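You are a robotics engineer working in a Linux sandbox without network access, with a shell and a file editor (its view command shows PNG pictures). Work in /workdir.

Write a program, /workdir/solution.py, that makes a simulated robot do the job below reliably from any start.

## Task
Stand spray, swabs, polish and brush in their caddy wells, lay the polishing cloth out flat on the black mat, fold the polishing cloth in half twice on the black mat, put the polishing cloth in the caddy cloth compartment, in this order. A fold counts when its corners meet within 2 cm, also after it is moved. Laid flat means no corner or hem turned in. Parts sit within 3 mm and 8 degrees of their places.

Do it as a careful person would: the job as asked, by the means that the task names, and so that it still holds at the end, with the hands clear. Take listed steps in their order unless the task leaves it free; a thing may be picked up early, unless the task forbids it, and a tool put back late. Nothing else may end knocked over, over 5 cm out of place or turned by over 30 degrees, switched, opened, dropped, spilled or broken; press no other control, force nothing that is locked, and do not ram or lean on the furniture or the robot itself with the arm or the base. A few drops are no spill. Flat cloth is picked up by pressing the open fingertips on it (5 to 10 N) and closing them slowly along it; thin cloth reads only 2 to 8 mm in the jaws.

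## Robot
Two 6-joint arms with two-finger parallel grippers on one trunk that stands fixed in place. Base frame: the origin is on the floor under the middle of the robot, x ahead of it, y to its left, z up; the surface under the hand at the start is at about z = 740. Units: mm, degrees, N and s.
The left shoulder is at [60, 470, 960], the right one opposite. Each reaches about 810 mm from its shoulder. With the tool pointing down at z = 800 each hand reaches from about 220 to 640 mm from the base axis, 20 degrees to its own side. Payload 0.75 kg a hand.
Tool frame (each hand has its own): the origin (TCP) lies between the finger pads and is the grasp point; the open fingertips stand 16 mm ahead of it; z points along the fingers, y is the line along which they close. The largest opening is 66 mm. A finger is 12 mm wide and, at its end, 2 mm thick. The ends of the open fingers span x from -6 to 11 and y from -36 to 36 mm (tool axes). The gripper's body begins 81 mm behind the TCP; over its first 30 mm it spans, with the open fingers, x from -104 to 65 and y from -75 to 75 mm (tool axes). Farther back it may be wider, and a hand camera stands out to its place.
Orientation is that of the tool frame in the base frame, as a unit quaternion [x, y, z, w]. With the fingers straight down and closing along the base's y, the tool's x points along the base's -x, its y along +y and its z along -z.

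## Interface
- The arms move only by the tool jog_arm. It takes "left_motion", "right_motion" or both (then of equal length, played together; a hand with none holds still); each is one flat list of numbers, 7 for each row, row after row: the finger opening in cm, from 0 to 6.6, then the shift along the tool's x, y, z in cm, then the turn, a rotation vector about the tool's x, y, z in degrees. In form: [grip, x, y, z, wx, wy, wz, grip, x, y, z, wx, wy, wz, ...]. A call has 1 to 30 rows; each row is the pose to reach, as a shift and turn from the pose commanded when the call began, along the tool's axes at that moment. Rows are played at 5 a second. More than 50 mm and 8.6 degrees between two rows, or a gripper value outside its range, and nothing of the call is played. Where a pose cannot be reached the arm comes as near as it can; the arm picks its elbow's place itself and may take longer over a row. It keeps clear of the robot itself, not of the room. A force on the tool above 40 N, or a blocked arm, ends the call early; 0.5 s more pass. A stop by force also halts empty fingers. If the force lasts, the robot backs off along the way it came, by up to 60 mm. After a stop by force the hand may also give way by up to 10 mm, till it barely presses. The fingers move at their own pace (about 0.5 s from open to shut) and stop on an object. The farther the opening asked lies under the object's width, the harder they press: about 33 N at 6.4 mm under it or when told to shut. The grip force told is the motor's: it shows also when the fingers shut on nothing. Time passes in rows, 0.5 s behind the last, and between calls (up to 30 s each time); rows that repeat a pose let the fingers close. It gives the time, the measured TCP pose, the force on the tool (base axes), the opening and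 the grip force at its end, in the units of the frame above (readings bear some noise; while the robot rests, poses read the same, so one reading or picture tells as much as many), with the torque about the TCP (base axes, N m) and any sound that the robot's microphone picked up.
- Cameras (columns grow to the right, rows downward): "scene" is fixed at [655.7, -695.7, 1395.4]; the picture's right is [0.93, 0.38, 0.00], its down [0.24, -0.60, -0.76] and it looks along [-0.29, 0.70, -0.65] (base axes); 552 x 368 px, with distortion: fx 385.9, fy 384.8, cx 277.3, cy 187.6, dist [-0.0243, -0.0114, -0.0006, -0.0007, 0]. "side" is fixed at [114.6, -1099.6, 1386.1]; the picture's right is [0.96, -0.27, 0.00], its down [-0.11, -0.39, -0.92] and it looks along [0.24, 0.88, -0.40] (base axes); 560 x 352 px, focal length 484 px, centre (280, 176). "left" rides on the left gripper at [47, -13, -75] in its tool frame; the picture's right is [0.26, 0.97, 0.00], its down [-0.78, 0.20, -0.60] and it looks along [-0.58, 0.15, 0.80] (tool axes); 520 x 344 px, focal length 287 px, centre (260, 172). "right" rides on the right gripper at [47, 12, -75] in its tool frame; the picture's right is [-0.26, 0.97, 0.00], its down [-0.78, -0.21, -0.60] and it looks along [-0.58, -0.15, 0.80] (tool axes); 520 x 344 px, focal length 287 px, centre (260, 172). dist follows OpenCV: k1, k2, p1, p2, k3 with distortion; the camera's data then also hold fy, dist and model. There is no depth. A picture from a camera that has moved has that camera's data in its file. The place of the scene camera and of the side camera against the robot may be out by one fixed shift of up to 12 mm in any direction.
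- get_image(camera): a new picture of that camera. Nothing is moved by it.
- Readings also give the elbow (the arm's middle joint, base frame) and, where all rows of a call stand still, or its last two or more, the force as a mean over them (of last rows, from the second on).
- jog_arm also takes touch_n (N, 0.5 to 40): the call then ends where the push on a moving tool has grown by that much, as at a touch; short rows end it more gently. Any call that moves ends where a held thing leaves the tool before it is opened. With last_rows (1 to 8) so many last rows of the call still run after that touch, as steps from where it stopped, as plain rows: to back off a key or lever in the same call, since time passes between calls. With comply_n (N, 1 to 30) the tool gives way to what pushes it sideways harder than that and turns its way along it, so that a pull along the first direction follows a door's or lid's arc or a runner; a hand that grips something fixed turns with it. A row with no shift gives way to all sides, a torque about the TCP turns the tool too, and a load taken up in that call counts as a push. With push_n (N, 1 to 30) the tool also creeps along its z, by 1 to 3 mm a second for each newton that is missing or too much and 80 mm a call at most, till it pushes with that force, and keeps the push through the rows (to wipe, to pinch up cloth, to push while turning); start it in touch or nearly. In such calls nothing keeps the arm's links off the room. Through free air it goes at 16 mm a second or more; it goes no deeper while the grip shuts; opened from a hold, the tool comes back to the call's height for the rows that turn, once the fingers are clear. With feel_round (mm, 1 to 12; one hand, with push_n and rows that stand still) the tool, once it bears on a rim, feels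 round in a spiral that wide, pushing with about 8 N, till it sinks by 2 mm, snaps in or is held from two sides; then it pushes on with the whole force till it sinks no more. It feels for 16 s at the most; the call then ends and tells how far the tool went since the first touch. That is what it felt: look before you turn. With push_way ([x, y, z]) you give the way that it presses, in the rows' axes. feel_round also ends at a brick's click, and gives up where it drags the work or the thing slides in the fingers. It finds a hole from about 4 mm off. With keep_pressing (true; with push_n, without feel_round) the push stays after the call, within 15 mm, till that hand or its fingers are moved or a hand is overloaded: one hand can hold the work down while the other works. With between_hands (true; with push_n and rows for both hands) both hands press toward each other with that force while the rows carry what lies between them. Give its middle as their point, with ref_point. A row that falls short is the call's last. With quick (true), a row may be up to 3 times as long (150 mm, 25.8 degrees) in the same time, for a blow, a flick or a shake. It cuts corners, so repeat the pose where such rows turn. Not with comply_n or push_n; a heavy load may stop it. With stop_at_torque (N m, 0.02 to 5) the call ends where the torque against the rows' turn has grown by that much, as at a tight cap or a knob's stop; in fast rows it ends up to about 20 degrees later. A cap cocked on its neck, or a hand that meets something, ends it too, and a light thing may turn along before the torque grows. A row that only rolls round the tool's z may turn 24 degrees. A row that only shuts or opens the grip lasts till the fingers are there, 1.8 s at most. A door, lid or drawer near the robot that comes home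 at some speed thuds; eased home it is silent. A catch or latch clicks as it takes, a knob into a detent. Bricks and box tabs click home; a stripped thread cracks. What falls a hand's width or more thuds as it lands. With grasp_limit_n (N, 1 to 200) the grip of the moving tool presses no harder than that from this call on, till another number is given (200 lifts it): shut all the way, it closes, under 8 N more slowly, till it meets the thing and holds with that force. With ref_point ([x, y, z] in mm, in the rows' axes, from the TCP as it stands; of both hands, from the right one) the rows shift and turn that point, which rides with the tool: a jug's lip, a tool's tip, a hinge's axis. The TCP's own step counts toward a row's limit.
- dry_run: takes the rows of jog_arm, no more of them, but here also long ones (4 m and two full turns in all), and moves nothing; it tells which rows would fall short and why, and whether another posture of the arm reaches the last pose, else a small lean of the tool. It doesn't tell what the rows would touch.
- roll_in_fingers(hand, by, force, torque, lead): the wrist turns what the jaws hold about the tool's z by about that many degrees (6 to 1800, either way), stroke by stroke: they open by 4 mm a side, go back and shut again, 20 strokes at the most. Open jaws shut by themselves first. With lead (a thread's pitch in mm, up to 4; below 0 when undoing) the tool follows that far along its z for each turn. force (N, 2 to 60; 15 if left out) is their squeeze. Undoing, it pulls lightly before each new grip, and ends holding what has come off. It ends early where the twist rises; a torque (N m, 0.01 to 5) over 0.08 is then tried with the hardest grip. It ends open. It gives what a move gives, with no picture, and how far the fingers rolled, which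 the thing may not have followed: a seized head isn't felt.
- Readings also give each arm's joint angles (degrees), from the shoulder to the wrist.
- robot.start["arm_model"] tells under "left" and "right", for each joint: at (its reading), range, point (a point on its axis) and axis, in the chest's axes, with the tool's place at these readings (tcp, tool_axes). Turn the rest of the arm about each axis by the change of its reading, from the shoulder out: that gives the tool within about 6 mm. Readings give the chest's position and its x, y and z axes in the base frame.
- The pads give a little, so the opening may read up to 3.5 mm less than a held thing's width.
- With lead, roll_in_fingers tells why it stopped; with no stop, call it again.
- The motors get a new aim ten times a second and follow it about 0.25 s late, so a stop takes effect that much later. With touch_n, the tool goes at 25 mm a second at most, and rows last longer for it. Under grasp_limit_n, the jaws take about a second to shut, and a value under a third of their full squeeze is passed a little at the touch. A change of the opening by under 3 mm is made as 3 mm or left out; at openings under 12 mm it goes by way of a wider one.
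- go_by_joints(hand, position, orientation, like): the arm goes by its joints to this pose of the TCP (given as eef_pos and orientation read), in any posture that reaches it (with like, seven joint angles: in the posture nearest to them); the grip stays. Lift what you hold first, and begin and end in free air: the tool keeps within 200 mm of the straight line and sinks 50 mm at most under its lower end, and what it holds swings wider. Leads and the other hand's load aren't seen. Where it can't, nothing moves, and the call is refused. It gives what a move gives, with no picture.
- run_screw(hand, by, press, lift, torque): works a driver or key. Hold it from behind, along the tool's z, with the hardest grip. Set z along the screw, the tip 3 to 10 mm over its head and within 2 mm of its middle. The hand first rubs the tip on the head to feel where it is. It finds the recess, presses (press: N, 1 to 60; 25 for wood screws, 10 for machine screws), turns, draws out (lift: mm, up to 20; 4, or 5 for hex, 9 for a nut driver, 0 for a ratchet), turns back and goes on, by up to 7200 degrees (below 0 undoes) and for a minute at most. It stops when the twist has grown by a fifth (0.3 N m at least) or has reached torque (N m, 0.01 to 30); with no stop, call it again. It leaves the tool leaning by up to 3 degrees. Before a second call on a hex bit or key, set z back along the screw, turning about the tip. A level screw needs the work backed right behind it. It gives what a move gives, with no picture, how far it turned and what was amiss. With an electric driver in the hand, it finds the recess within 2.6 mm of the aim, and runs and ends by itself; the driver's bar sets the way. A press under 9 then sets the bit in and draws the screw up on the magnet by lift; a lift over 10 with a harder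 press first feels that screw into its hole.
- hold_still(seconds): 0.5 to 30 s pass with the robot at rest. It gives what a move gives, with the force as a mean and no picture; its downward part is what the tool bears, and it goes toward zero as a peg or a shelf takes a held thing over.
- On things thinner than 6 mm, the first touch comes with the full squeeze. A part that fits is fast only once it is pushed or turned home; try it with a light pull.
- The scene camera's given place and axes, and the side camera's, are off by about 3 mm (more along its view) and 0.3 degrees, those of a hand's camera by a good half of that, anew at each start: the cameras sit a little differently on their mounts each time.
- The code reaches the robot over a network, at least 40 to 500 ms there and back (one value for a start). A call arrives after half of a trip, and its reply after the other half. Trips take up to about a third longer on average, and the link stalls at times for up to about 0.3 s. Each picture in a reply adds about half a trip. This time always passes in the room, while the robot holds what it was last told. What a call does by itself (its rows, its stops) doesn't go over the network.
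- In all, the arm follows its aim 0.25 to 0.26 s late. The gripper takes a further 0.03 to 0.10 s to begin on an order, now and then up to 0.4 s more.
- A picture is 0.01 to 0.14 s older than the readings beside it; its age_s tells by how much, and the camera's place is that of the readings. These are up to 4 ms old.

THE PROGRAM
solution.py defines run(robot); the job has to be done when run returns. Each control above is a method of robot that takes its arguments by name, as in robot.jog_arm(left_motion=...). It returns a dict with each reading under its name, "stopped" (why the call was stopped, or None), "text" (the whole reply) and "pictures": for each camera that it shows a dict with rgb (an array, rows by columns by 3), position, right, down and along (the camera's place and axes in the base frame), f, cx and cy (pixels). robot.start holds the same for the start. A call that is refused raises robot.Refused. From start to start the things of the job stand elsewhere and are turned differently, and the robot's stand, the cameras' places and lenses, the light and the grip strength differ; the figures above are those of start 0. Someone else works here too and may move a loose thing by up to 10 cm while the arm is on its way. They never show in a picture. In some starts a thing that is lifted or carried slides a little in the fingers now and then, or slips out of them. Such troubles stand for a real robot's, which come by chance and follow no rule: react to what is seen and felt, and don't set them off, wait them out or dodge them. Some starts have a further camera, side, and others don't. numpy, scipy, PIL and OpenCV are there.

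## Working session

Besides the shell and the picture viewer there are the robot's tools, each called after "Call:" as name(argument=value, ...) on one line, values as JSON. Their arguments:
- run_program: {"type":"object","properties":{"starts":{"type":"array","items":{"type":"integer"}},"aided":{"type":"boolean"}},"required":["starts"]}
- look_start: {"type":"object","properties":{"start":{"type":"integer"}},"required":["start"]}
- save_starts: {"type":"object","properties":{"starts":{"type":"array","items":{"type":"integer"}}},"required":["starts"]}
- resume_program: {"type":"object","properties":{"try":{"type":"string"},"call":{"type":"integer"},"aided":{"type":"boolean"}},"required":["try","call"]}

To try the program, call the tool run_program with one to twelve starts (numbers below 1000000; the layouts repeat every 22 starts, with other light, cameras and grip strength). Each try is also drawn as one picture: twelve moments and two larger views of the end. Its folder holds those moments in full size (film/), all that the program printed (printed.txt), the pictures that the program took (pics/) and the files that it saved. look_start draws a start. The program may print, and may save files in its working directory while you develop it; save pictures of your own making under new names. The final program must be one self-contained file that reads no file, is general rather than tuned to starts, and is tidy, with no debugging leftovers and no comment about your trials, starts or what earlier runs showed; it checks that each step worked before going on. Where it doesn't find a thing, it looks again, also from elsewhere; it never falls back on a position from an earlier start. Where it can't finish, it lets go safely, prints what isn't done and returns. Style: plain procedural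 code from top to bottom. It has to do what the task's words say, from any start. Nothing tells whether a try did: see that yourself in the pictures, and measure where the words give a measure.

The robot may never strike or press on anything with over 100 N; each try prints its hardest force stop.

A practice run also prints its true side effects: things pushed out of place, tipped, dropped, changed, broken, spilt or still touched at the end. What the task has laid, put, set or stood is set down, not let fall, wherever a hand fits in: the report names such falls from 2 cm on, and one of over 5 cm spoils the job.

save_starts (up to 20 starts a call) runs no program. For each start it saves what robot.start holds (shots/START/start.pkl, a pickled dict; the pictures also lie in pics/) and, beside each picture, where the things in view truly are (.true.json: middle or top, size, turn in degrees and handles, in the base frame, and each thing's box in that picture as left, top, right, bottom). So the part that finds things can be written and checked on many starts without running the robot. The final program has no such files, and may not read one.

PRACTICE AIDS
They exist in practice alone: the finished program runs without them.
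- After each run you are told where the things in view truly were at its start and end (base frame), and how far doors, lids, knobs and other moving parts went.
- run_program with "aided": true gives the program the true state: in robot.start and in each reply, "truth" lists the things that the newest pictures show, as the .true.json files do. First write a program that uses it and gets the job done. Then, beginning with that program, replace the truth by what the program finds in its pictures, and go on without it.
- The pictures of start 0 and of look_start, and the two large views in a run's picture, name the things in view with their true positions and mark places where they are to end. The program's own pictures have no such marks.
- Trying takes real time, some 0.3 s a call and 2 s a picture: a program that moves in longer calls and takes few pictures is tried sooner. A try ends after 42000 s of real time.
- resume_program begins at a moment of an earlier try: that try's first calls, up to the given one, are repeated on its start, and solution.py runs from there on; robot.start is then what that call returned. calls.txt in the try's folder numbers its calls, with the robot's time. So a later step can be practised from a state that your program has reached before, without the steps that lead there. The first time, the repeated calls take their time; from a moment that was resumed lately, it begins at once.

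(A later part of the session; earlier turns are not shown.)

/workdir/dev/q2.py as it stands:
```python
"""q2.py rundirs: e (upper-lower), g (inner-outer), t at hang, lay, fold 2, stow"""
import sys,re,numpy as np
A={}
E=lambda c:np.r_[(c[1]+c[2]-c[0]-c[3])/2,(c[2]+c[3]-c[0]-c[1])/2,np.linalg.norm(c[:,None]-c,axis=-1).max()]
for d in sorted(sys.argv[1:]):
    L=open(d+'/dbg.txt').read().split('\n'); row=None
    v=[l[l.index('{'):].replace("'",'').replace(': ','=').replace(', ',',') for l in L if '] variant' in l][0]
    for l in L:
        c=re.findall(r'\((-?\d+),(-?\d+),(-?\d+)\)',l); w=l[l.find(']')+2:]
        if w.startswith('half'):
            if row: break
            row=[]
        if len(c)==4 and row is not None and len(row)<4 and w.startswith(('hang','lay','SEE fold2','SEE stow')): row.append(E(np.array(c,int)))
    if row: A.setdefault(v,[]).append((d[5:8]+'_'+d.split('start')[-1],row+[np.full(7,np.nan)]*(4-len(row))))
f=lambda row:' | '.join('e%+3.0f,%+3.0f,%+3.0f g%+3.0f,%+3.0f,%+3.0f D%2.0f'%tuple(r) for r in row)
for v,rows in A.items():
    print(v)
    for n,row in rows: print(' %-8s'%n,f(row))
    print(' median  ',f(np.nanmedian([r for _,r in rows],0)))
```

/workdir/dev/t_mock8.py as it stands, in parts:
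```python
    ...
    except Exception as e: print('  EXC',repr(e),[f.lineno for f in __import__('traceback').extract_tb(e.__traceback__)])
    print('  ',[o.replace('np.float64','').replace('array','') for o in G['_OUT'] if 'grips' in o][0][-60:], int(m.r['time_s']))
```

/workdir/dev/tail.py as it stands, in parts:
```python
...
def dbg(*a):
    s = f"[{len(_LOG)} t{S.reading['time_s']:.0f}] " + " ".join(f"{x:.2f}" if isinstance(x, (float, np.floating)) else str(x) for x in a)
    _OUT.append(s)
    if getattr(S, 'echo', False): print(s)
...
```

```bash
cd /workdir; python3 dev/q2.py runs/048_* | grep -v median | cut -c1-170; python3 dev/stat2.py runs/048_* | cut -c1-200; python3 dev/sum.py runs/048_start{862,872,878,860} | cut -c1-330
```

```text
{steps=14,dl=0,early=1,low=0}
 048_858  e+24,+10,+24 g -3, -6,-10 D46 | e -8, +9, +2 g+12, -4, -2 D23 | e -1, +8, +2 g+11, -6, -2 D21 | e -2, -4, +6 g +8, -4, -2 D16
{steps=14,dl=3,early=1,low=12}
 048_860  e+42, -6,+10 g -4, -9,-10 D51 | e +0, +2, +8 g +8, -6, -2 D16 | e +1, +2,+10 g +9, -7, -1 D16 | e +1, -5, +8 g +7, -6, -2 D15
{steps=14,dl=0,early=0,low=12}
 048_861  e+33, -0, +6 g -5,-10,-10 D42 | e +5, -2, +5 g +8, -4, -3 D14 | e +6, -6, +3 g +6, -6, -2 D17 | e +4, -7, +4 g +5, -5, -2 D15
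 048_863  e+26, +2,+12 g -3, -8,-11 D38 | e -6, +3, +5 g+14, -3, +0 D21 | e -6, +4, +5 g+12, -6, +0 D21 | e -4, -6, +5 g+10, -4, +1 D15
{steps=14,dl=3,early=0,low=12}
 048_862  e+34, +6,+18 g -2,-14,-22 D56 | e -9,+10, +2 g+25, -8, -0 D39 | e -6,+12, +1 g+22,-11, +0 D37 | e+nan,+nan,+nan g+nan,+nan,+nan Dnan
 048_869  e+22, +0,+11 g -3, -5, -8 D32 | e +0, -2, +3 g +3, -0, -1 D 9 | e +3, -5, +4 g +4, -2, -2 D10 | e +0, -6, +4 g +4, -2, -2 D11
{steps=14,dl=3,early=0,low=0}
 048_864  e+28, +4,+12 g -2, -7, -8 D38 | e -0, +2, +7 g +6, -0, -1 D12 | e +1, +2, +4 g +6, -2, -2 D 9 | e -0, -4, +5 g +6, -3, -1 D 9
 048_874  e+17, -3, +7 g -1,-10,-11 D26 | e +2, +3, +0 g+14, -6, -0 D19 | e +5, +0, +1 g+11, -7, +0 D17 | e +4, -8, +2 g +8, -8, +0 D20
{steps=14,dl=0,early=0,low=0}
 048_866  e+26, +2,+12 g -4, -6, -8 D36 | e +1, +2, +3 g +7, -0, -1 D10 | e +4, -1, +4 g +6, -2, -0 D11 | e +0, -9, +4 g +6, -3, +0 D14
 048_867  e+29, +0,+10 g -6, -8, -9 D41 | e +2, -3,+12 g+10, -3, -6 D20 | e +2, -2, +8 g +8, -5, -4 D14 | e +1,-13, +7 g +7, -5, -4 D20
{steps=14,dl=0,early=1,low=12}
 048_872  e+14, +0, +6 g -9, -5,-10 D28 | e+10, -6,+12 g +6, -2, -4 D25 | e +8, -7, +6 g +4, -5, -4 D18 | e +0, +6,+190 g+27,+138,-76 D299
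{steps=14,dl=3,early=1,low=0}
 048_878  e+24, -5,+10 g -7, -4,-12 D39 | e +8, -4, +8 g +8, -2, -2 D17 | e +6, -6, +5 g +8, -3, -2 D17 | e+nan,+nan,+nan g+nan,+nan,+nan Dnan
048_858  off+1.4 pro +4 L2.3 at-2.2 tip in-10 side +0 h27 hem-22 draw 6.4 lag-0.5 s46 | 4.3 at -1 lag 0.6 => e -1, +8 gap11 D21  b  1.5(+0,-0)
048_860  off+1.3 pro +3 L4.8 at-5.9 tip in-11 side +5 h27 hem-20 draw 5.6 lag 0.3 s39 | 4.5 at -3 lag 0.0 => e +1, +2 gap 9 D16  b  4.5(+0,-0)
048_861  off-2.5 pro +4 L2.7 at-0.9 tip in-13 side +3 h27 hem-17 draw 5.7 lag 0.6 s45 | 3.4 at -1 lag 1.6 => e +6, -6 gap 6 D17  b  6.0(+0,-0)
048_862  off+0.1 pro +4 L2.3 at+0.4 tip in-10 side +2 h27 hem-21 draw 1.7 lag 3.3 s46 | 2.9 at -0 lag12.8 => slip  b  1.0(+0,-0)
048_862  off+6.6 pro +6 L2.6 at-8.4 tip in-13 side +8 h27 hem-14 draw10.0 lag-0.9 s52 | 3.5 at -3 lag-0.4 => e -6,+12 gap22 D37  b  1.0(+0,+0)
048_863  off+1.7 pro +4 L2.6 at+0.3 tip in-12 side +0 h27 hem-18 draw 3.8 lag 0.4 s57 | 3.5 at +2 lag 3.5 => e -6, +4 gap12 D21  b  2.0(+0,-0)
048_864  off-0.8 pro +2 L4.8 at-0.7 tip in -9 side +3 h26 hem-17 draw 4.0 lag 0.0 s39 | 3.2 at +0 lag 1.5 => e +1, +2 gap 6 D9  b  5.5(+0,+0)
048_866  off+0.0 pro +2 L2.7 at-1.5 tip in-11 side +3 h31 hem-20 draw 5.6 lag 1.1 s45 | 3.4 at +1 lag 1.1 => e +4, -1 gap 6 D10  b  1.5(+0,+0)
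048_867  off+0.8 pro +6 L2.6 at-12.8 tip in-13 side +5 h27 hem-21 draw 6.3 lag 0.3 s45 | 4.2 at-10 lag 0.0 => e +2, -2 gap 8 D13  b  7.5(+0,-0) 5.5(-4,-0)
048_869  off+0.3 pro +4 L2.7 at-5.8 tip in-14 side +5 h28 hem-24 draw 6.4 lag 0.8 s45 | 3.3 at -3 lag 2.1 => e +3, -5 gap 4 D10  b  7.5(+0,-0) 6.5(-3,-0)
048_872  off-1.6 pro +4 L3.2 at+0.5 tip in-15 side +2 h26 hem-24 draw 9.2 lag-0.4 s39 | 3.2 at +3 lag 1.1 => e +8, -7 gap 4 D17  b  6.5(+0,+0)
048_874  off+1.3 pro +8 L2.8 at+0.6 tip in -9 side +4 h28 hem-18 draw 3.6 lag 1.8 s39 | 3.2 at +4 lag 4.5 => e +5, +0 gap11 D17  b  4.5(+0,+0)
048_878  off+1.2 pro +6 L3.3 at-11.1 tip in-12 side +7 h27 hem-21 draw 5.0 lag 0.8 s45 | 3.3 at -6 lag 1.9 => slip  b  7.0(+0,+0) 4.5(-2,+0)
048_878  off-1.0 pro +2 L3.0 at-6.6 tip in-10 side +1 h29 hem-18 draw 9.9 lag 0.8 s39 | 3.3 at -7 lag 3.2 => e +6, -6 gap 7 D16  b  0.0(+0,-0)
== 048_start860 {steps=14,dl=3,early=1,low=12} real 2860 
 278 - s0.34 198x268 S146,258,203,134 d57,1,25,112 h51 o0.34 D171,172,91,244,261,138 top44 | shut [5.3];
 316 pull s0.60 278x281 S129,218,251,291 d18,8,22,18 h27 o0.60 D225,209,90,294,278,262 top41 | LOSTl; shut [2.0,2.0];
 376 spread s0.96 296x301 S274,290,284,294 d11,6,4,6 h4 o0.97 D283,274,290,295,412,396 top12 |
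 414 draw s0.99 303x301 S289,284,290,294 d11,3,3,5 h4 o0.97 D289,287,285,295,416,401 top13 |
 456 iron s1.01 301x302 S290,295,296,295 d7,4,2,1 h3 o1.00 D295,288,297,296,415,417 top6 | shut [2.5,2.8]; OOR;
 499 fold1 s0.51 151x304 S142,297,147,301 d3,4,4,2 h1 o0.51 D2,5,296,298,298,295 top10 (3,149,2)(1,-147,4)(-4,-150,1)(1,148,1) | TRY beyond 4.50; shut 4.80  D2,5,295,295,297,294 top18; TRY tip 43 [39,69,98,127] D1,5,284,286,286,285 top40;
 595 fold2 s0.27 161x153 S149,139,152,145 d3,10,6,4 h1 o0.26 D11,11,11,10,14,15 top15 (-4,4,1)(-5,3,12)(6,-1,10)(3,-6,1) | shut [3.6];
 642 stow s0.26 158x154 S144,150,147,140 d6,4,9,5 h2 o0.27 D10,9,12,6,15,11 top22 (-4,7,5)(-3,-1,15)(4,-4,11)(3,-2,5) |
== 048_start862 {steps=14,dl=3,early=0,low=12} real 2853 
 215 - s0.33 177x270 S141,269,181,122 d11,11,15,3 h36 o0.34 D151,171,98,236,260,105 top53 | shut [2.6];
 254 pull s0.51 255x275 S106,207,242,287 d11,6,25,29 h27 o0.50 D212,156,100,291,256,218 top49 | shut [2.3,2.3];
 305 spread s0.96 295x300 S272,288,283,297 d9,5,4,6 h6 o0.95 D282,269,287,296,408,395 top13 |
 344 draw s0.99 303x302 S288,286,292,294 d9,4,3,5 h7 o0.97 D291,287,286,295,415,404 top9 |
 386 iron s1.01 304x302 S289,297,296,297 d5,3,2,2 h7 o0.98 D295,286,296,297,413,418 top8 | shut [2.0,2.3];
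 431 fold1 s0.52 154x304 S146,299,149,298 d2,3,4,3 h2 o0.51 D3,6,295,297,296,296 top11 (2,148,2)(2,-148,4)(-4,-149,1)(0,149,1) | TRY beyond 1.00; shut 2.30  D3,4,293,296,294,295 top21; TRY tip 38 [46,74,102,130] D5,5,285,294,289,290 top37; LOSTr;
 524 slip s0.45 165x286 S134,284,148,242 d1,20,10,1 h18 o0.45 D12,28,247,284,272,260 top36 |
 555 straighten s0.51 157x306 S133,299,148,296 d6,7,4,3 h5 o0.51 D8,24,268,298,290,277 top21 | TRY beyond 1.00; shut 2.60  D8,22,269,296,288,277 top28; TRY tip 35 [52,78,104,130] D8,22,250,278,270,258 top41; LOSTr;
 657 fold2 s0.28 168x167 S138,151,162,141 d3,19,18,2 h7 o0.28 D16,34,20,9,16,36 top24 (-4,-2,2)(-19,13,3)(12,-1,3)(10,-10,2) |
== 048_start872 {steps=14,dl=0,early=1,low=12} real 3172 
 219 - s0.31 161x279 S101,248,61,235 d37,19,145,0 h47 o0.32 D105,172,96,207,268,69 top47 | TRY uncurl 76 -71 (-24,-28,1);
 246 uncurl s0.32 199x243 S191,233,74,207 d38,21,4,3 h45 o0.32 D176,173,96,200,269,124 top42 | shut [2.9];
 284 pull s0.61 260x292 S213,149,242,291 d12,12,0,32 h20 o0.60 D218,201,104,293,272,274 top37 | shut [2.9,2.5];
 334 spread s0.97 296x300 S283,291,283,294 d11,2,4,4 h4 o0.96 D282,275,287,295,409,396 top12 |
 372 draw s0.99 303x301 S291,286,292,294 d10,3,3,3 h3 o0.99 D290,286,286,294,414,404 top11 |
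 410 draw s1.00 303x301 S290,291,291,295 d9,3,2,4 h3 o1.00 D290,286,289,295,414,406 top8 |
 441 iron s1.01 305x303 S289,301,297,297 d7,1,2,1 h3 o1.00 D296,287,297,298,413,420 top7 | shut [2.5,2.2]; OOR;
 484 fold1 s0.51 152x304 S143,298,147,302 d2,2,4,2 h1 o0.52 D4,8,296,297,295,298 top10 (4,147,1)(0,-149,8)(-4,-148,1)(0,150,1) | TRY beyond 6.50; shut 3.20  D4,7,294,296,293,297 top17; TRY tip 41 [39,69,99,128] D3,7,278,279,277,280 top38; LOSTr;
 583 fold2 s0.27 158x157 S149,141,154,144 d5,7,13,1 h2 o0.27 D8,11,16,11,18,10 top20 (-6,7,1)(1,-2,13)(7,-5,4)(-3,0,3) | shut [2.2,2.5]; TRY unfold True 12.50 130 spread;
 633 unfold s0.53 187x294 S160,273,167,263 d18,7,4,1 h18 o0.53 D126,237,273,140,213,312 top29 | shut [2.9,2.5]; OOR; TRY unfold True 0.00 264 spread;
 683 spread s0.88 279x305 S247,294,236,284 d17,11,7,24 h7 o0.87 D245,214,285,285,344,387 top22 |
== 048_start878 {steps=14,dl=3,early=1,low=0} real 3045 
 216 - s0.32 172x275 S131,236,70,239 d67,9,28,2 h38 o0.34 D123,180,82,209,262,90 top41 | TRY uncurl 45 -57 (-51,22,1);
 243 uncurl s0.31 181x274 S134,272,34,232 d75,8,32,6 h35 o0.32 D182,180,82,209,262,141 top40 | shut [3.7];
 282 pull s0.53 252x280 S107,218,240,287 d26,1,16,21 h17 o0.52 D198,192,82,292,264,228 top40 | shut [2.2,1.9];
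 333 spread s0.94 288x301 S268,286,279,297 d7,7,3,4 h4 o0.92 D278,269,286,298,408,391 top16 |
 371 draw s0.98 301x300 S288,278,289,296 d10,4,3,3 h5 o0.97 D291,288,280,297,415,402 top11 |
 413 iron s0.99 301x304 S289,295,295,297 d4,4,2,1 h3 o1.00 D296,289,296,297,413,420 top6 | shut [2.6,2.6];
 457 fold1 s0.50 150x303 S140,297,146,295 d2,5,5,2 h3 o0.51 D3,10,297,297,298,296 top14 (4,149,2)(2,-148,3)(-8,-149,1)(1,148,1) | TRY beyond 7.00; TRY beyond 4.50; shut 3.30  D1,7,296,296,297,295 top19; TRY tip 38 [45,72,98,125] D1,7,285,287,287,286 top39;
 565 slip s0.42 157x267 S146,229,144,265 d7,2,2,7 h12 o0.42 D4,7,225,234,231,228 top40 |
 596 straighten s0.51 153x304 S145,298,148,299 d2,3,5,2 h3 o0.51 D3,4,295,299,296,298 top7 | TRY beyond 0.00; shut 3.00  D3,3,293,297,294,296 top17; TRY tip 41 [39,69,98,127] D4,3,274,279,275,278 top39; LOSTr;
 696 fold2 s0.27 158x157 S149,145,153,143 d4,4,9,3 h3 o0.27 D8,8,11,9,17,7 top17 (-7,5,3)(-1,-2,10)(7,-4,6)(0,1,3) |/workdir/dev/q2.py:19: RuntimeWarning: All-NaN slice encountered
  print(' median  ',f(np.nanmedian([r for _,r in rows],0)))
```

```bash
cd /workdir && cat dev/spine2.py | head -30; python3 dev/stat2.py runs/045_* | cut -c1-200;  grep -E "\] (step|air|half|shut)" runs/048_start878/dbg.txt | tail -26 | head -14 | cut -c1-120; echo; grep -E "\] (step|air|half|variant)" runs/046_start805/dbg.txt | head -14 | cut -c1-120
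```

```text
"""spine2.py rundirs: real inset at each spine press"""
import sys,re,cv2,numpy as np
sys.path.insert(0,'/workdir/dev'); from replay import *
G={}; exec(open('/workdir/dev/sol_044.py').read(),G); tiles=[]
for d in sys.argv[1:]:
    L=open(d+'/dbg.txt').read().split('\n'); k=0
    for i,l in enumerate(L):
        if '] SEE' in l: k=0
        m=re.match(r"\[(\d+) t\d+\] shut (\d\.\d)",l)
        if not m: continue
        k+=1
        p=[x for x in L[:i] if '] pressed' in x][-1]; n=int(p[1:p.index(' ')])
        tip=re.search(r'D\d+,\d+,(\d+),(\d+)',next((x for x in L[i+1:i+4] if 'TRY tip' in x or 'lifted' in x),''))
        for _,v,r,_ in views_of(d,G,['left'],span=(n,n)):
            p,ax=G['pose']('left'); low=p+16*ax[:,2]+9*ax[:,0]; out=G['unit'](ax[:2,0]); side=ax[:2,1]
            s=np.arange(30,-10,-0.25); res=[]
            for y in (-17,0,17):
                c=G['cloth_layers']([v],low[:2]+y*side+s[:,None]*out,low[2]-1)[0]; res.append(s[np.argmax(np.nan_to_num(c)>0.3)])
            px=G['project'](v,np.array([low+17.5*ax[:,1],low-17.5*ax[:,1]]))
            print(d[5:8],d.split('start')[-1],k,m[2],'lean',int(np.degrees(np.arccos(-ax[2,2]))),'roll',int(np.degrees(ax[2,1])),'z%.0f'%low[2],res,'tip',tip and int(tip[2])-int(tip[1]))
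            im=v.raw[...,::-1].copy()
            for q in px: cv2.circle(im,tuple(np.int32(q)),2,(0,0,255),-1)
            tiles.append(im[40:180,150:380])
tiles=tiles[-12:]; tiles+=[tiles[0]*0]*(-len(tiles)%4)
cv2.imwrite('view/a.png',np.vstack([np.hstack(tiles[i:i+4]) for i in range(0,len(tiles),4)]))
045_421  off+4.7 pro +1 L2.6 at+1.5 tip in-15 side +2 h27 hem-18 draw 7.7 lag 0.6 s46 | 3.0 at +1 lag 2.2 => slip  b  1.0(+0,+0) 4.0(+5,+0)
045_421  off+4.7 pro +0 L2.6 at-3.7 tip in-13 side +5 h27 hem-15 draw 8.9 lag 1.8 s51 | 4.0 at +2 lag 8.4 => e+10, +0 gap17 D27  b  3.0(+0,-0)
045_422  off+2.9 pro +3 L4.0 at-2.3 tip in -7 side +3 h27 hem-19 draw 4.3 lag 0.8 s45 | 4.5 at -2 lag 1.5 => e -0, +3 gap 5 D11  b  3.5(+0,-0)
045_423  off+6.1 pro +2 L2.5 at-3.1 tip in-14 side +3 h27 hem-16 draw 4.0 lag 1.1 s63 | 3.9 at +3 lag 1.4 => e +7, -8 gap11 D23  b  4.5(+0,+0)
045_424  off-1.8 pro +5 L4.1 at-4.8 tip in -9 side +4 h27 hem-15 draw 3.7 lag 1.7 s39 | 4.8 at -5 lag 1.7 => e -3, +3 gap10 D18  b  7.0(+0,+0) 5.0(-4,+0)
045_425  off-0.1 pro +4 L2.7 at+0.1 tip in-11 side +4 h27 hem-20 draw 6.0 lag 0.4 s39 | 4.2 at +4 lag 1.4 => e +4, -1 gap 5 D10  b  3.0(+0,+0)
045_427  off-0.3 pro +6 L3.8 at-12.0 tip in -9 side +4 h26 hem-18 draw 3.8 lag 0.5 s45 | 4.3 at -7 lag 0.5 => e+12, +2 gap17 D30  b  6.5(+0,-0) 6.0(-1,-0)
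045_428  off-0.6 pro +4 L4.3 at-0.4 tip in-11 side +1 h27 hem-18 draw 5.9 lag-0.0 s45 | 4.0 at +2 lag 1.5 => e +2, +0 gap11 D15  b  4.5(+0,+0)
045_431  off-1.8 pro +4 L3.1 at-1.6 tip in -9 side +3 h28 hem-18 draw 3.3 lag 0.6 s45 | 3.7 at -1 lag 3.5 => slip  b  1.0(+0,+0)
045_431  off-1.4 pro +2 L2.2 at-5.7 tip in -8 side +7 h26 hem-13 draw 8.7 lag 0.0 s58 | 3.7 at +2 lag 0.7 => e +3, +8 gap16 D19  b  0.0(+0,-0)
045_432  off-1.8 pro +2 L3.0 at+1.5 tip in -9 side +2 h27 hem-20 draw 6.1 lag 0.0 s39 | 4.2 at +1 lag 0.7 => e +8, -5 gap10 D20  b  5.5(+0,+0)
045_437  off-0.9 pro +6 L2.7 at-14.7 tip in -7 side +4 h27 hem-16 draw 3.7 lag 0.4 s51 | 4.1 at-10 lag 1.5 => e +0, +3 gap 9 D13  b  6.5(+0,+0) 7.5(-1,-0) 3.5(-6,-1)
045_438  off-1.0 pro +4 L3.9 at-20.0 tip in-17 side+14 h26 hem-18 draw 3.0 lag 1.2 s45 | 3.4 at -6 lag 2.2 => slip  b  8.0(+0,-0) 5.0(-3,-0)
045_438  off-0.5 pro +1 L2.7 at-13.2 tip in-13 side +7 h27 hem-15 draw11.2 lag 0.3 s45 | 3.4 at -5 lag 1.0 => slip  b  0.0(+0,-0)
045_439  off-2.9 pro +7 L2.4 at-13.4 tip in -3 side +4 h27 hem-18 draw 2.1 lag 0.3 s45 | 4.4 at -9 lag 1.1 => e +2, +0 gap10 D16  b  7.0(+0,+0) 7.5(-1,-1) 4.5(-6,-1)
[256 t265] shut [3.7]
[298 t320] shut [2.2, 1.9]
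[429 t502] shut [2.6, 2.6]
[482 t564] shut 3.30   D1,7,296,296,297,295 top19
[497 t578] air [-0.1  0.6 -1.6] 
[500 t587] step 3.30  D2,7,265,270,269,266 top40
[507 t594] air [ 1.  -0.   0.4] 
[510 t597] step 3.30  D5,7,228,237,234,232 top41
[520 t607] air [0.1 0.9 1.5] 
[523 t610] step 3.70  D5,7,212,221,217,216 top44
[527 t614] air [-1.   1.1  0.1] 
[530 t617] step 6.30  D5,7,212,221,218,216 top44
[534 t626] step 7.00  D5,7,212,221,218,216 top44
[538 t629] step 7.00  D5,7,212,221,218,216 top44

[0 t0] variant {'steps': 16, 'h': [15, 14, 13, 12], 'lifts': [12, 0, 0, 0], 'open': 36.0, 'hop': 14, 'roll': 0.5, 'rlean
[332 t488] air [-0.5 -0.5 -0.6]  D3,4,284,286,283,286 top39
[336 t501] step 3.10  D3,4,263,267,265,265 top39
[347 t514] air [-0.5 -0.8 -0.4]  D4,4,261,266,262,264 top42
[350 t518] step 3.10  D3,4,234,238,236,236 top41
[361 t530] air [-0.3  1.2  0.2]  D3,4,235,239,237,237 top41
[364 t534] step 3.80  D3,5,233,237,235,235 top42
[377 t548] air [-1.5 -2.6 -1.7]  D3,4,233,238,236,236 top41
[380 t557] step 8.80  D3,5,233,237,235,235 top42
[384 t566] step 7.30  D4,7,230,238,235,233 top42
```

```bash
cd /workdir && cat > dev/drags.py <<'EOF'
import sys,re,numpy as np
for d in sorted(sys.argv[1:]):
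    L=open(d+'/dbg.txt').read().split('\n'); out=''; v=[l[l.index('{'):] for l in L if '] variant' in l][0][-10:]
    for l in L:
        w=l[l.find(']')+2:]; c=re.findall(r'\((-?\d+),(-?\d+),(-?\d+)\)',l)
        if len(c)==4 and w.startswith(('drag','SEE fold2','SEE stow')):
            c=np.array(c,int); e=(c[1]+c[2]-c[0]-c[3])/2; out+=' |%s %+.0f,%+.0f z%d'%(w.split()[1][:2],e[0],e[1],c[0,2])
    if '|st' in out: print(d[-3:],v,out)
EOF
python3 dev/drags.py runs/048_*; cat dev/st.py
```

```text
858  'low': 0}  |fo -1,+8 z2 |-1 -2,+6 z2 |3 -3,+6 z2 |6 -4,+6 z2 |8 -4,+0 z1 |10 -2,+1 z1 |12 +0,-2 z38 |14 -1,-4 z6 |16 -1,-4 z6 |st -2,-4 z6
860 'low': 12}  |fo +1,+2 z1 |-1 +1,+2 z1 |3 +1,+2 z1 |6 +1,+0 z1 |8 +0,-4 z1 |10 +3,-0 z1 |12 +1,-6 z37 |14 +1,-6 z5 |16 +1,-6 z5 |st +1,-5 z5
861 'low': 12}  |fo +6,-6 z2 |-1 +7,-5 z2 |3 +6,-5 z2 |6 +7,-6 z2 |8 +6,-5 z1 |10 +5,-4 z1 |12 +4,-4 z41 |14 +4,-6 z6 |16 +4,-8 z6 |st +4,-7 z6
863 'low': 12}  |fo -6,+4 z1 |-1 -4,+3 z1 |3 -4,+2 z1 |6 -6,+3 z1 |8 -4,+0 z1 |10 -2,-1 z1 |12 -4,-6 z32 |14 -2,-1 z36 |16 -2,-4 z5 |st -4,-6 z5
864  'low': 0}  |fo +1,+2 z2 |-1 +0,+3 z2 |3 +0,+2 z2 |6 -0,+2 z2 |8 -2,-2 z1 |10 +0,-1 z1 |12 +0,-3 z36 |14 -1,-4 z6 |16 -0,-4 z6 |st -0,-4 z6
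866  'low': 0}  |fo +4,-1 z1 |-1 +4,-2 z1 |3 +4,-2 z1 |6 +4,-3 z1 |8 +2,-8 z2 |10 +1,-7 z1 |12 -2,-9 z33 |14 -2,-10 z6 |16 -2,-8 z6 |st +0,-9 z6
867  'low': 0}  |fo +2,-2 z1 |-1 +1,-2 z2 |3 +1,-3 z2 |6 +0,-6 z2 |8 +2,-11 z1 |10 +3,-12 z1 |12 +0,-14 z36 |14 +1,-12 z6 |16 +0,-13 z6 |st +1,-13 z6
869 'low': 12}  |fo +3,-5 z1 |-1 +2,-5 z1 |3 +2,-5 z1 |6 +4,-5 z1 |8 +1,-5 z1 |10 +1,-4 z1 |12 +1,-5 z41 |14 +0,-5 z12 |16 +0,-6 z5 |st +0,-6 z5
874  'low': 0}  |fo +5,+0 z1 |-1 +4,-1 z2 |3 +4,-0 z2 |6 +3,-1 z2 |8 +3,-6 z1 |10 +2,-7 z1 |12 +4,-5 z41 |14 +3,-8 z8 |16 +4,-8 z6 |st +4,-8 z6
"""st.py out cam crop scale markers run_start ...: one row per run, the picture before each marker line of the first walk"""
import sys,re,cv2,numpy as np
sys.path.insert(0,'/workdir/dev'); from replay import *
out,cam,crop,scale,marker=sys.argv[1:6]; x0,y0,x1,y1=map(int,crop.split(',')); rows=[]
for a in sys.argv[6:]:
    a,_,k=a.partition(':'); k=int(k or 0)
    d='runs/'+a.replace('_','_start'); _,log,_=load(d); T=open(d+'/dbg.txt').read()
    T=T[[m.start() for m in re.finditer(r'\[\d+ t\d+\] TRY tip',T)][k]:]; T=T[:T.index('] SEE')] if '] SEE' in T else T; tiles=[]
    for m in re.finditer(r"\[(\d+) t\d+\] (%s)(.*)"%marker,T):
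        f=[r['pictures'][cam]['file'] for _,_,r in log[:int(m[1])] if cam in r['pictures']][-1]
        im=cv2.imread(f).astype(np.float32)[y0:y1,x0:x1]; b,g,r=np.moveaxis(im,-1,0); k=((b-r)>25)&(b>90); L=cv2.GaussianBlur(im.mean(2),(0,0),0.8)
        if k.sum()>100: e=np.clip(165+(L-np.median(L[k]))*2.0,30,255); im=np.where(k[...,None],np.stack([e,e*0.9,e*0.7],-1),im)
        im=cv2.resize(im.astype(np.uint8),None,fx=float(scale),fy=float(scale),interpolation=cv2.INTER_AREA if float(scale)<1 else cv2.INTER_CUBIC)
        cv2.putText(im,a+' '+(m[2]+m[3])[:9],(4,14),0,0.45,(0,255,255),1); tiles.append(im)
    rows.append(tiles)
n=max(map(len,rows)); cv2.imwrite(out,np.vstack([np.hstack(t+[t[0]*0]*(n-len(t))) for t in rows]))
```

```bash
cd /workdir && python3 dev/st.py view/a.png right 110,0,410,260 0.62 "air|step" 048_878 046_805 048_869 048_872 && python3 - <<'EOF'
import re,glob
for d in sorted(glob.glob('/workdir/runs/04[78]_*')):
    T=open(d+'/dbg.txt').read(); T=T[T.index('TRY tip'):]; T=T[:T.index('] SEE')]
    print(d[-12:],' '.join('%s/%d'%(a[:3],296-int(b)) for a,b in re.findall(r'step ([\d.]+)\s+D\d+,\d+,(\d+)',T)))
EOF
```

```text
047_start836 3.0/50 3.6/65 3.6/76 4.6/79 4.3/79
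047_start837 4.4/34 3.4/39 3.1/45 3.4/52 4.4/52 4.1/53
047_start843 3.8/28 3.8/52 3.0/55 4.6/59 3.8/64
047_start844 6.5/29 3.4/50 3.4/64 3.0/65 4.6/65 3.8/65
047_start846 2.9/35 3.1/49 3.6/52 4.7/62 3.9/62
047_start848 4.6/36 3.8/53 3.1/69 4.3/74 4.6/74 3.8/74
047_start851 3.6/27 2.9/54 3.6/64 4.8/73 3.8/75
047_start852 4.3/31 3.1/41 4.1/57 3.6/63 7.0/63 7.0/64 6.7/64 6.7/65
047_start853 3.8/28 3.5/41 3.5/52 4.5/56 3.8/55
047_start854 3.5/31 5.4/44 4.1/49 3.5/53 4.3/57 3.8/66
047_start855 4.0/35 3.5/43 3.2/55 4.5/62 4.3/68
047_start856 3.2/27 3.2/37 3.4/45 3.2/47 4.7/49 4.1/49
048_start858 4.3/40 4.7/57 3.5/58 7.0/60 3.5/63
048_start860 4.5/26 3.4/44 3.4/55 4.8/56 4.8/55
048_start861 3.4/32 3.2/43 3.7/53 4.9/59 4.2/73
048_start862 2.9/40 3.5/46 3.5/54 2.9/60 2.3/63
048_start863 3.5/36 3.5/44 3.5/53 4.4/60 4.4/63
048_start864 3.2/26 3.8/41 3.8/51 4.6/51 4.0/53
048_start866 3.4/38 3.4/57 3.7/71 4.4/73 3.7/73
048_start867 4.2/36 3.2/47 3.2/54 4.6/58 4.2/62
048_start869 3.3/53 3.9/63 4.5/66 6.0/67 5.1/71 4.2/73
048_start872 3.2/32 3.6/49 2.9/71 4.3/73 3.6/73
048_start874 3.2/33 3.6/65 4.0/77 4.4/76 4.0/76
048_start878 3.3/31 3.3/68 3.7/84 6.3/84 7.0/84 7.0/84 6.7/84
```

View /workdir/view/a.png

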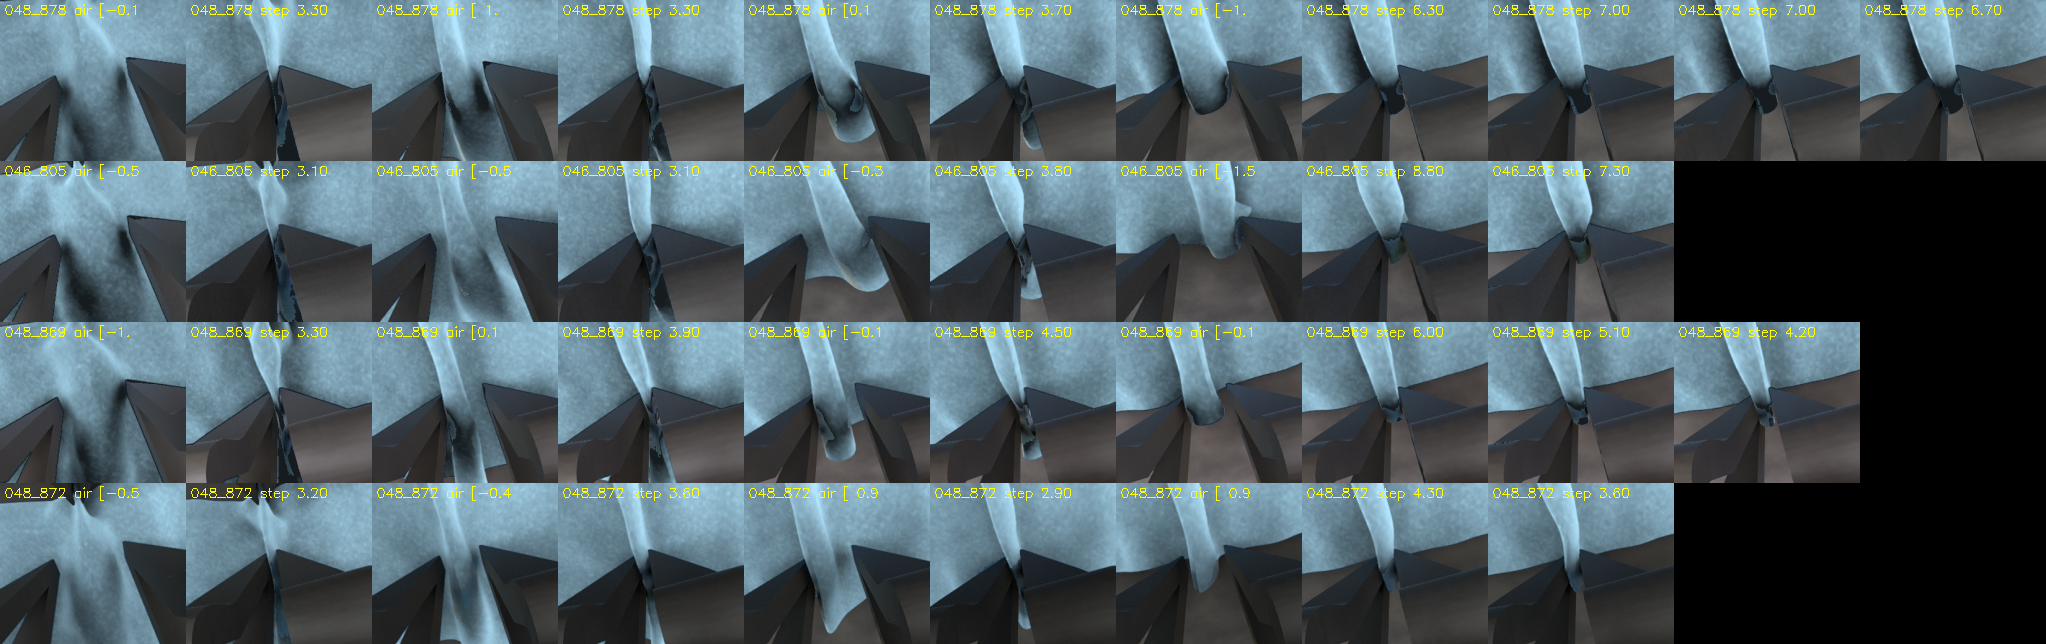

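```bash
cd /workdir; timeout 500 python3 dev/spine2.py runs/043_* runs/044_* 2>&1 | sed 's/np.float64//g' | cut -c1-130 | head -50
```

```text
043 728 1 2.0 lean 29 roll 0 z744 [(6.75), (11.75), (13.75)] tip 6
043 737 1 3.5 lean 25 roll 0 z743 [(8.25), (12.0), (15.5)] tip 4
043 737 1 3.5 lean 24 roll 0 z742 [(3.25), (2.5), (30.0)] tip 2
043 737 1 2.7 lean 24 roll 0 z742 [(4.5), (3.25), (3.5)] tip 1
043 737 2 3.9 lean 25 roll 0 z742 [(5.0), (-0.25), (3.5)] tip 1
043 750 1 2.2 lean 28 roll 0 z743 [(14.75), (15.75), (16.25)] tip 8
043 759 1 2.2 lean 24 roll 0 z743 [(8.25), (8.5), (10.75)] tip 15
043 759 1 2.5 lean 24 roll 0 z742 [(30.0), (-5.75), (30.0)] tip None
043 759 2 2.0 lean 25 roll 0 z742 [(30.0), (-7.75), (30.0)] tip 31
043 759 3 3.2 lean 24 roll 0 z743 [(2.75), (1.0), (4.75)] tip 31
043 772 1 1.9 lean 28 roll 0 z743 [(7.75), (8.25), (8.25)] tip 21
043 781 1 2.6 lean 24 roll 0 z743 [(8.5), (7.5), (10.0)] tip 2
044 371 1 3.0 lean 28 roll 0 z743 [(8.75), (8.75), (9.5)] tip 4
044 372 1 2.5 lean 24 roll 0 z742 [(4.5), (4.0), (5.0)] tip None
044 372 2 2.8 lean 25 roll 0 z742 [(9.75), (6.5), (8.5)] tip 3
044 372 3 4.2 lean 24 roll 0 z742 [(13.0), (7.75), (11.75)] tip 3
044 374 1 3.1 lean 24 roll 0 z742 [(3.25), (3.75), (3.0)] tip 1
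044 379 1 2.5 lean 24 roll 0 z743 [(5.0), (5.25), (5.0)] tip 2
044 379 2 3.1 lean 25 roll 0 z743 [(9.75), (7.0), (7.0)] tip 2
044 379 1 4.7 lean 24 roll 0 z743 [(3.75), (1.25), (30.0)] tip 2
044 382 1 3.1 lean 24 roll 0 z741 [(6.75), (6.75), (6.75)] tip 1
044 386 1 2.8 lean 24 roll 0 z743 [(3.25), (3.75), (3.25)] tip None
044 386 2 2.8 lean 24 roll 0 z743 [(9.0), (4.5), (7.0)] tip 3
044 386 3 9.2 lean 25 roll 0 z743 [(18.75), (14.0), (15.75)] tip 3
044 395 1 2.7 lean 28 roll 0 z742 [(30.0), (3.75), (30.0)] tip None
044 395 2 2.7 lean 29 roll 0 z742 [(9.5), (4.75), (6.25)] tip 3
044 395 3 3.4 lean 29 roll 0 z742 [(15.0), (11.5), (12.25)] tip 3
044 416 1 3.4 lean 25 roll 0 z742 [(10.75), (10.25), (10.0)] tip 5
```

```bash
cd /workdir && python3 - <<'EOF'
import re,glob
R=[]
for d in sorted(glob.glob('/workdir/runs/04[3-8]_*')):
    for l in open(d+'/dbg.txt'):
        m=re.search(r'SEE fold2 (s\S+ \S+ S\S+ d\S+ h\d+) \S+ D(\S+)',l)
        if m: R.append((max(map(int,m[2].split(','))),d[-12:].replace('start',''),m[1],m[2]))
for r in sorted(R):
    if r[0]>=16: print(*r)
print(len(R),[r[2].split()[3] for r in sorted(R) if r[0]<16])
EOF
```

```text
16 044_371 s0.27 160x153 S148,141,158,145 d3,5,8,5 h1 12,8,11,5,16,6
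16 044_416 s0.27 162x154 S149,137,156,143 d4,13,6,5 h1 16,12,7,1,15,14
16 045_439 s0.27 160x154 S148,142,156,144 d3,8,8,4 h2 16,7,8,3,13,11
16 046_796 s0.27 159x156 S150,139,155,144 d3,11,7,3 h2 15,11,7,7,13,16
16 047_855 s0.26 157x154 S148,149,146,144 d5,5,6,3 h4 4,11,10,12,16,7
16 048_861 s0.26 157x153 S148,139,152,145 d5,6,10,2 h5 8,9,10,8,16,5
17 044_382 s0.26 157x157 S150,140,150,142 d3,13,5,4 h3 13,10,8,11,7,17
17 047_846 s0.27 164x153 S143,145,159,142 d5,9,8,3 h1 5,17,8,10,15,9
17 048_874 s0.26 159x155 S153,134,151,145 d4,10,10,4 h6 10,14,4,7,17,9
17 048_878 s0.27 158x157 S149,145,153,143 d4,4,9,3 h3 8,8,11,9,17,7
18 045_424 s0.27 159x157 S145,145,154,145 d4,8,7,3 h3 9,16,11,3,9,18
18 047_836 s0.27 162x153 S150,137,158,143 d3,10,7,3 h2 17,15,10,4,18,15
18 047_853 s0.27 160x159 S149,144,152,144 d4,6,11,4 h4 4,14,13,14,18,10
18 048_872 s0.27 158x157 S149,141,154,144 d5,7,13,1 h2 8,11,16,11,18,10
19 044_372 s0.27 167x156 S140,145,164,140 d5,11,7,8 h3 18,18,6,4,19,18
19 047_854 s0.27 163x154 S145,139,160,142 d4,7,10,5 h3 16,19,7,1,18,17
20 045_431 s0.28 166x161 S150,143,162,140 d5,15,4,6 h4 18,17,11,10,19,20
20 045_432 s0.27 159x155 S148,142,154,144 d4,8,9,4 h1 15,10,18,4,20,10
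20 048_858 s0.27 159x163 S142,153,153,145 d4,12,9,1 h5 3,20,14,8,9,17
20 048_863 s0.27 160x155 S139,148,154,145 d2,14,3,4 h2 11,17,13,5,8,20
21 043_737 s0.27 158x155 S151,146,155,143 d3,9,3,3 h1 18,7,12,21,12,21
21 044_386 s0.27 165x160 S139,150,161,137 d10,8,7,5 h2 14,19,19,10,21,20
21 046_816 s0.27 157x157 S148,145,152,146 d4,5,10,3 h3 18,7,16,4,21,8
22 045_423 s0.27 159x158 S147,141,153,146 d5,6,12,4 h3 17,8,18,6,22,9
25 044_395 s0.28 160x166 S141,158,155,143 d7,5,9,5 h1 15,9,18,15,25,13
25 047_844 s0.27 157x158 S146,150,152,141 d4,8,6,5 h2 5,25,16,7,9,20
25 047_852 s0.27 165x153 S154,128,160,141 d4,14,11,3 h3 25,16,6,25,22,22
26 046_806 s0.28 164x160 S143,145,161,143 d5,10,11,3 h5 14,26,14,2,15,26
27 045_421 s0.27 167x154 S149,140,163,140 d4,9,5,9 h2 19,17,12,8,27,11
30 045_427 s0.26 155x154 S148,143,151,146 d4,6,5,3 h2 30,10,25,3,29,12
30 047_848 s0.26 159x153 S150,149,146,143 d3,4,9,3 h4 30,12,11,16,19,24
32 047_856 s0.27 159x154 S150,144,147,144 d3,5,11,4 h1 32,10,10,15,21,22
36 048_862 s0.28 168x167 S138,151,162,141 d3,19,18,2 h7 16,34,20,9,16,36
55 ['d3,7,5,2', 'd3,5,6,3', 'd2,8,2,4', 'd4,2,4,2', 'd3,15,7,4', 'd3,7,4,2', 'd4,6,6,3', 'd4,9,2,4', 'd3,11,4,3', 'd4,5,5,1', 'd4,6,4,4', 'd4,8,3,3', 'd3,8,6,3', 'd5,5,7,1', 'd3,11,4,3', 'd4,5,7,4', 'd3,7,8,3', 'd5,5,8,3', 'd4,8,7,4', 'd2,15,8,3', 'd4,5,9,3', 'd3,10,6,4']
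```

```bash
cd /workdir && cat dev/drawn.py; python3 dev/drawn.py runs/048_* runs/047_start{836,843,846,851,853,855} runs/046_start{801,817} | cut -c1-250
```

```text
"""drawn.py rundirs: how far each corner is drawn in at each station; crest offset; result"""
import sys,re,cv2,numpy as np
sys.path.insert(0,'/workdir/dev'); from replay import *
G={}; exec(open('/workdir/dev/sol_044.py').read(),G)
def corners(log,n):
    for _,_,r in log[:n][::-1]:
        for t in r.get('truth',[]):
            if t['name'].startswith('polishing') and 'scene' in r['pictures']: return np.array(t['own_corners'])
def crest(v):
    p,ax=G['pose']('right'); fw=-G['unit'](ax[:2,0]); side=ax[:2,1]
    s=np.arange(0,130,1.); y=np.arange(-19,19.1,0.5)
    c=np.nan_to_num(G['cloth_layers']([v],p[:2]+s[:,None,None]*fw+y[:,None]*side,740+36.)[0])>0.5
    k=np.flatnonzero(c.sum(1)>3)
    if not len(k): return np.nan
    k=k.max(); return (c[max(k-2,0):k+1]*y).sum()/c[max(k-2,0):k+1].sum()
for d in sorted(sys.argv[1:]):
    L=open(d+'/dbg.txt').read().split('\n'); log=None; out=None
    for l in L:
        m=re.match(r'\[(\d+) t\d+\] (.*)',l)
        if not m: continue
        n,w=int(m[1]),m[2]
        if w.startswith('SEE'):
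            c=re.findall(r'\((-?\d+),(-?\d+),(-?\d+)\)',l)
            if out and '|' in out:
                if len(c)==4: c=np.array(c,int); e=(c[1]+c[2]-c[0]-c[3])/2; out+=' => d%+.1f gap%d'%((e[0]-e[1])/4,(c[2]+c[3]-c[0]-c[1])[0]/2)
                else: out+=' => '+w.split()[1]
                print(out)
            out=None
            if w.split()[1] in('fold1','straighten'):
                log=log or load(d)[1]; c0=corners(log,n); u=G['unit']((c0[0]+c0[3]-c0[1]-c0[2])[:2]); out=d[5:8]+'_'+d.split('start')[-1]
        elif out and w.startswith('air'):
            for _,v,r,_ in views_of(d,G,['right'],span=(n-("046" in d),n)): out+=' ^%+3.0f'%crest(v)
        elif out and w.startswith(('TRY tip','lifted','step')):
            dr=((corners(log,n)-c0)[:,:2]@u)*[-1,1,1,-1]; out+=(' %s'%re.search(r'\d+\.\d',w)[0] if w.startswith('step') else '')+' %2.0f,%2.0f/%2.0f,%2.0f |'%tuple(dr[[0,3,1,2]])
046_801  5, 3/ 3, 3 | ^ -9 3.5 19,17/15,10 | ^-16 3.2 22,20/21,18 | ^ -8 3.2 25,23/27,25 | ^ -0 4.5 25,23/28,25 | 4.2 25,24/28,25 | => d-0.1 gap7
046_817  5, 5/ 7, 7 | ^ -9 3.1 18,18/16,14 | ^-16 3.1 21,21/23,20 | ^ -4 4.2 26,27/27,23 | ^ +2 4.5 25,26/29,24 | 4.2 25,26/39,27 | => d-0.2 gap8
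047_836  6, 6/ 6, 7 | ^ -4 3.0 29,29/20,19 | ^ +1 3.6 30,30/34,32 | ^ +3 3.6 39,37/36,34 | ^ +2 4.6 37,35/41,41 | 4.3 36,34/42,41 | => d+0.8 gap14
047_843  7, 7/ 7, 6 | ^+11 3.8 12,12/17,14 | ^ -6 3.8 23,23/29,26 | ^ -0 3.0 25,24/31,27 | ^ +2 4.6 25,26/34,27 | 3.8 25,25/40,32 | => d+0.1 gap6
047_846  4, 2/ 1, 3 | ^ -9 2.9 20,14/12,10 | ^ -8 3.1 24,17/22,23 | ^ +1 3.6 25,21/23,24 | ^+nan 4.7 27,22/33,29 | 3.9 27,23/33,29 | => d+1.8 gap10
047_851  5, 4/ 4, 5 | ^+11 3.6 15,16/12,10 | ^ -6 2.9 32,31/22,20 | ^-10 3.6 36,37/29,26 | ^ -3 4.8 35,36/38,36 | 3.8 35,35/41,39 | => d+3.1 gap5
047_853  4, 3/ 2, 1 | ^+10 3.8 13, 9/14,10 | ^ -5 3.5 20,16/20,17 | ^ +2 3.5 23,21/27,24 | ^ +5 4.5 26,23/29,27 | 3.8 24,22/29,28 | => d+4.0 gap7
047_855  7, 7/ 4, 4 | ^ -5 4.0 20,18/15,14 | ^ -9 3.5 23,21/19,18 | ^ -3 3.2 27,24/28,25 | ^ +4 4.5 29,28/33,36 | 4.3 36,35/33,35 | => d+2.6 gap4
048_858  6, 7/ 5, 6 | ^ -5 4.3 18,18/21,19 | ^-12 4.7 22,22/33,31 | ^ +1 3.5 23,22/33,31 | ^+nan 7.0 22,22/36,30 | 3.5 24,23/37,30 | => d-2.1 gap11
048_860  7, 6/ 4, 5 | ^+17 4.5 13,13/13,13 | ^-12 3.4 22,19/22,20 | ^ -4 3.4 26,24/29,28 | ^ +2 4.8 27,25/29,27 | 4.8 26,24/28,27 | => d-0.2 gap9
048_861  6, 6/ 6, 5 | ^ -1 3.4 18,18/14,11 | ^-12 3.2 21,21/22,17 | ^ -2 3.7 23,23/31,25 | ^ +6 4.9 26,27/33,26 | 4.2 36,41/37,33 | => d+3.0 gap6
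048_862  6, 1/ 5, 2 | ^+11 2.9 19, 4/20,10 | ^ -8 3.5 23, 7/23,11 | ^ -0 3.5 24,10/30,11 | ^+nan 2.9 24,10/36,11 | 2.3 21, 8/42,17 | => slip
048_862 10,10/ 8,10 | ^ +0 3.5 21,20/16,17 | ^ -7 4.1 23,22/22,23 | ^ -2 5.8 23,22/24,26 | ^ +0 5.8 23,22/25,26 | 4.1 22,21/36,31 | => d-4.6 gap22
048_863  4, 3/ 4, 4 | ^ -5 3.5 16,13/19,15 | ^-11 3.5 21,19/22,20 | ^ -4 3.5 26,23/26,23 | ^ +1 4.4 26,24/33,28 | 4.4 26,25/36,31 | => d-2.5 gap12
048_864  4, 4/ 4, 4 | ^ +5 3.2 13,12/13,10 | ^-15 3.8 19,19/21,18 | ^ -6 3.8 23,23/28,25 | ^ +4 4.6 24,24/27,25 | 4.0 24,24/28,26 | => d-0.4 gap6
048_866  8, 6/ 5, 5 | ^ +5 3.4 21,19/17,17 | ^-17 3.4 26,24/32,29 | ^ -2 3.7 38,36/34,32 | ^ -1 4.4 36,36/37,36 | 3.7 36,36/37,36 | => d+1.1 gap6
048_867  9, 8/ 4, 4 | ^ -9 4.2 19,20/15,14 | ^-16 3.2 23,23/21,19 | ^ -7 3.2 25,25/26,24 | ^ -1 4.6 25,25/30,28 | 4.2 25,25/34,31 | => d+1.0 gap8
048_869  8, 7/ 7, 5 | ^ -8 3.3 28,26/24,21 | ^-11 3.9 31,30/31,28 | ^ -5 4.5 30,29/35,34 | ^+nan 6.0 31,31/34,34 | 5.1 35,35/34,33 | 4.2 38,38/34,33 | => d+2.0 gap4
048_872  7, 8/10,11 | ^+11 3.2 13,13/19,17 | ^ -5 3.6 26,24/22,21 | ^-10 2.9 34,35/37,31 | ^ -2 4.3 36,37/38,37 | 3.6 35,37/38,37 | => d+3.9 gap4
048_874  3, 2/ 7, 6 | ^ +9 3.2 13,10/20,15 | ^ -1 3.6 38,34/28,25 | ^ -1 4.0 42,38/35,35 | ^ +4 4.4 40,36/37,38 | 4.0 40,36/37,38 | => d+1.2 gap11
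048_878  6, 5/ 6, 6 | ^ -9 3.3 16,15/15,13 | ^ +1 3.3 41,37/27,23 | ^ +3 3.7 40,36/44,41 | ^ -3 6.3 40,36/44,40 | 7.0 40,36/44,40 | 7.0 40,36/44,40 | 6.7 40,36/44,40 | => slip
048_878  9, 8/12,12 | ^+11 3.3 25,21/20,18 | ^ -4 3.7 29,26/31,27 | ^ +1 3.0 36,35/38,35 | ^ +1 4.4 36,35/40,38 | 4.1 35,34/42,40 | => d+3.1 gap7
```

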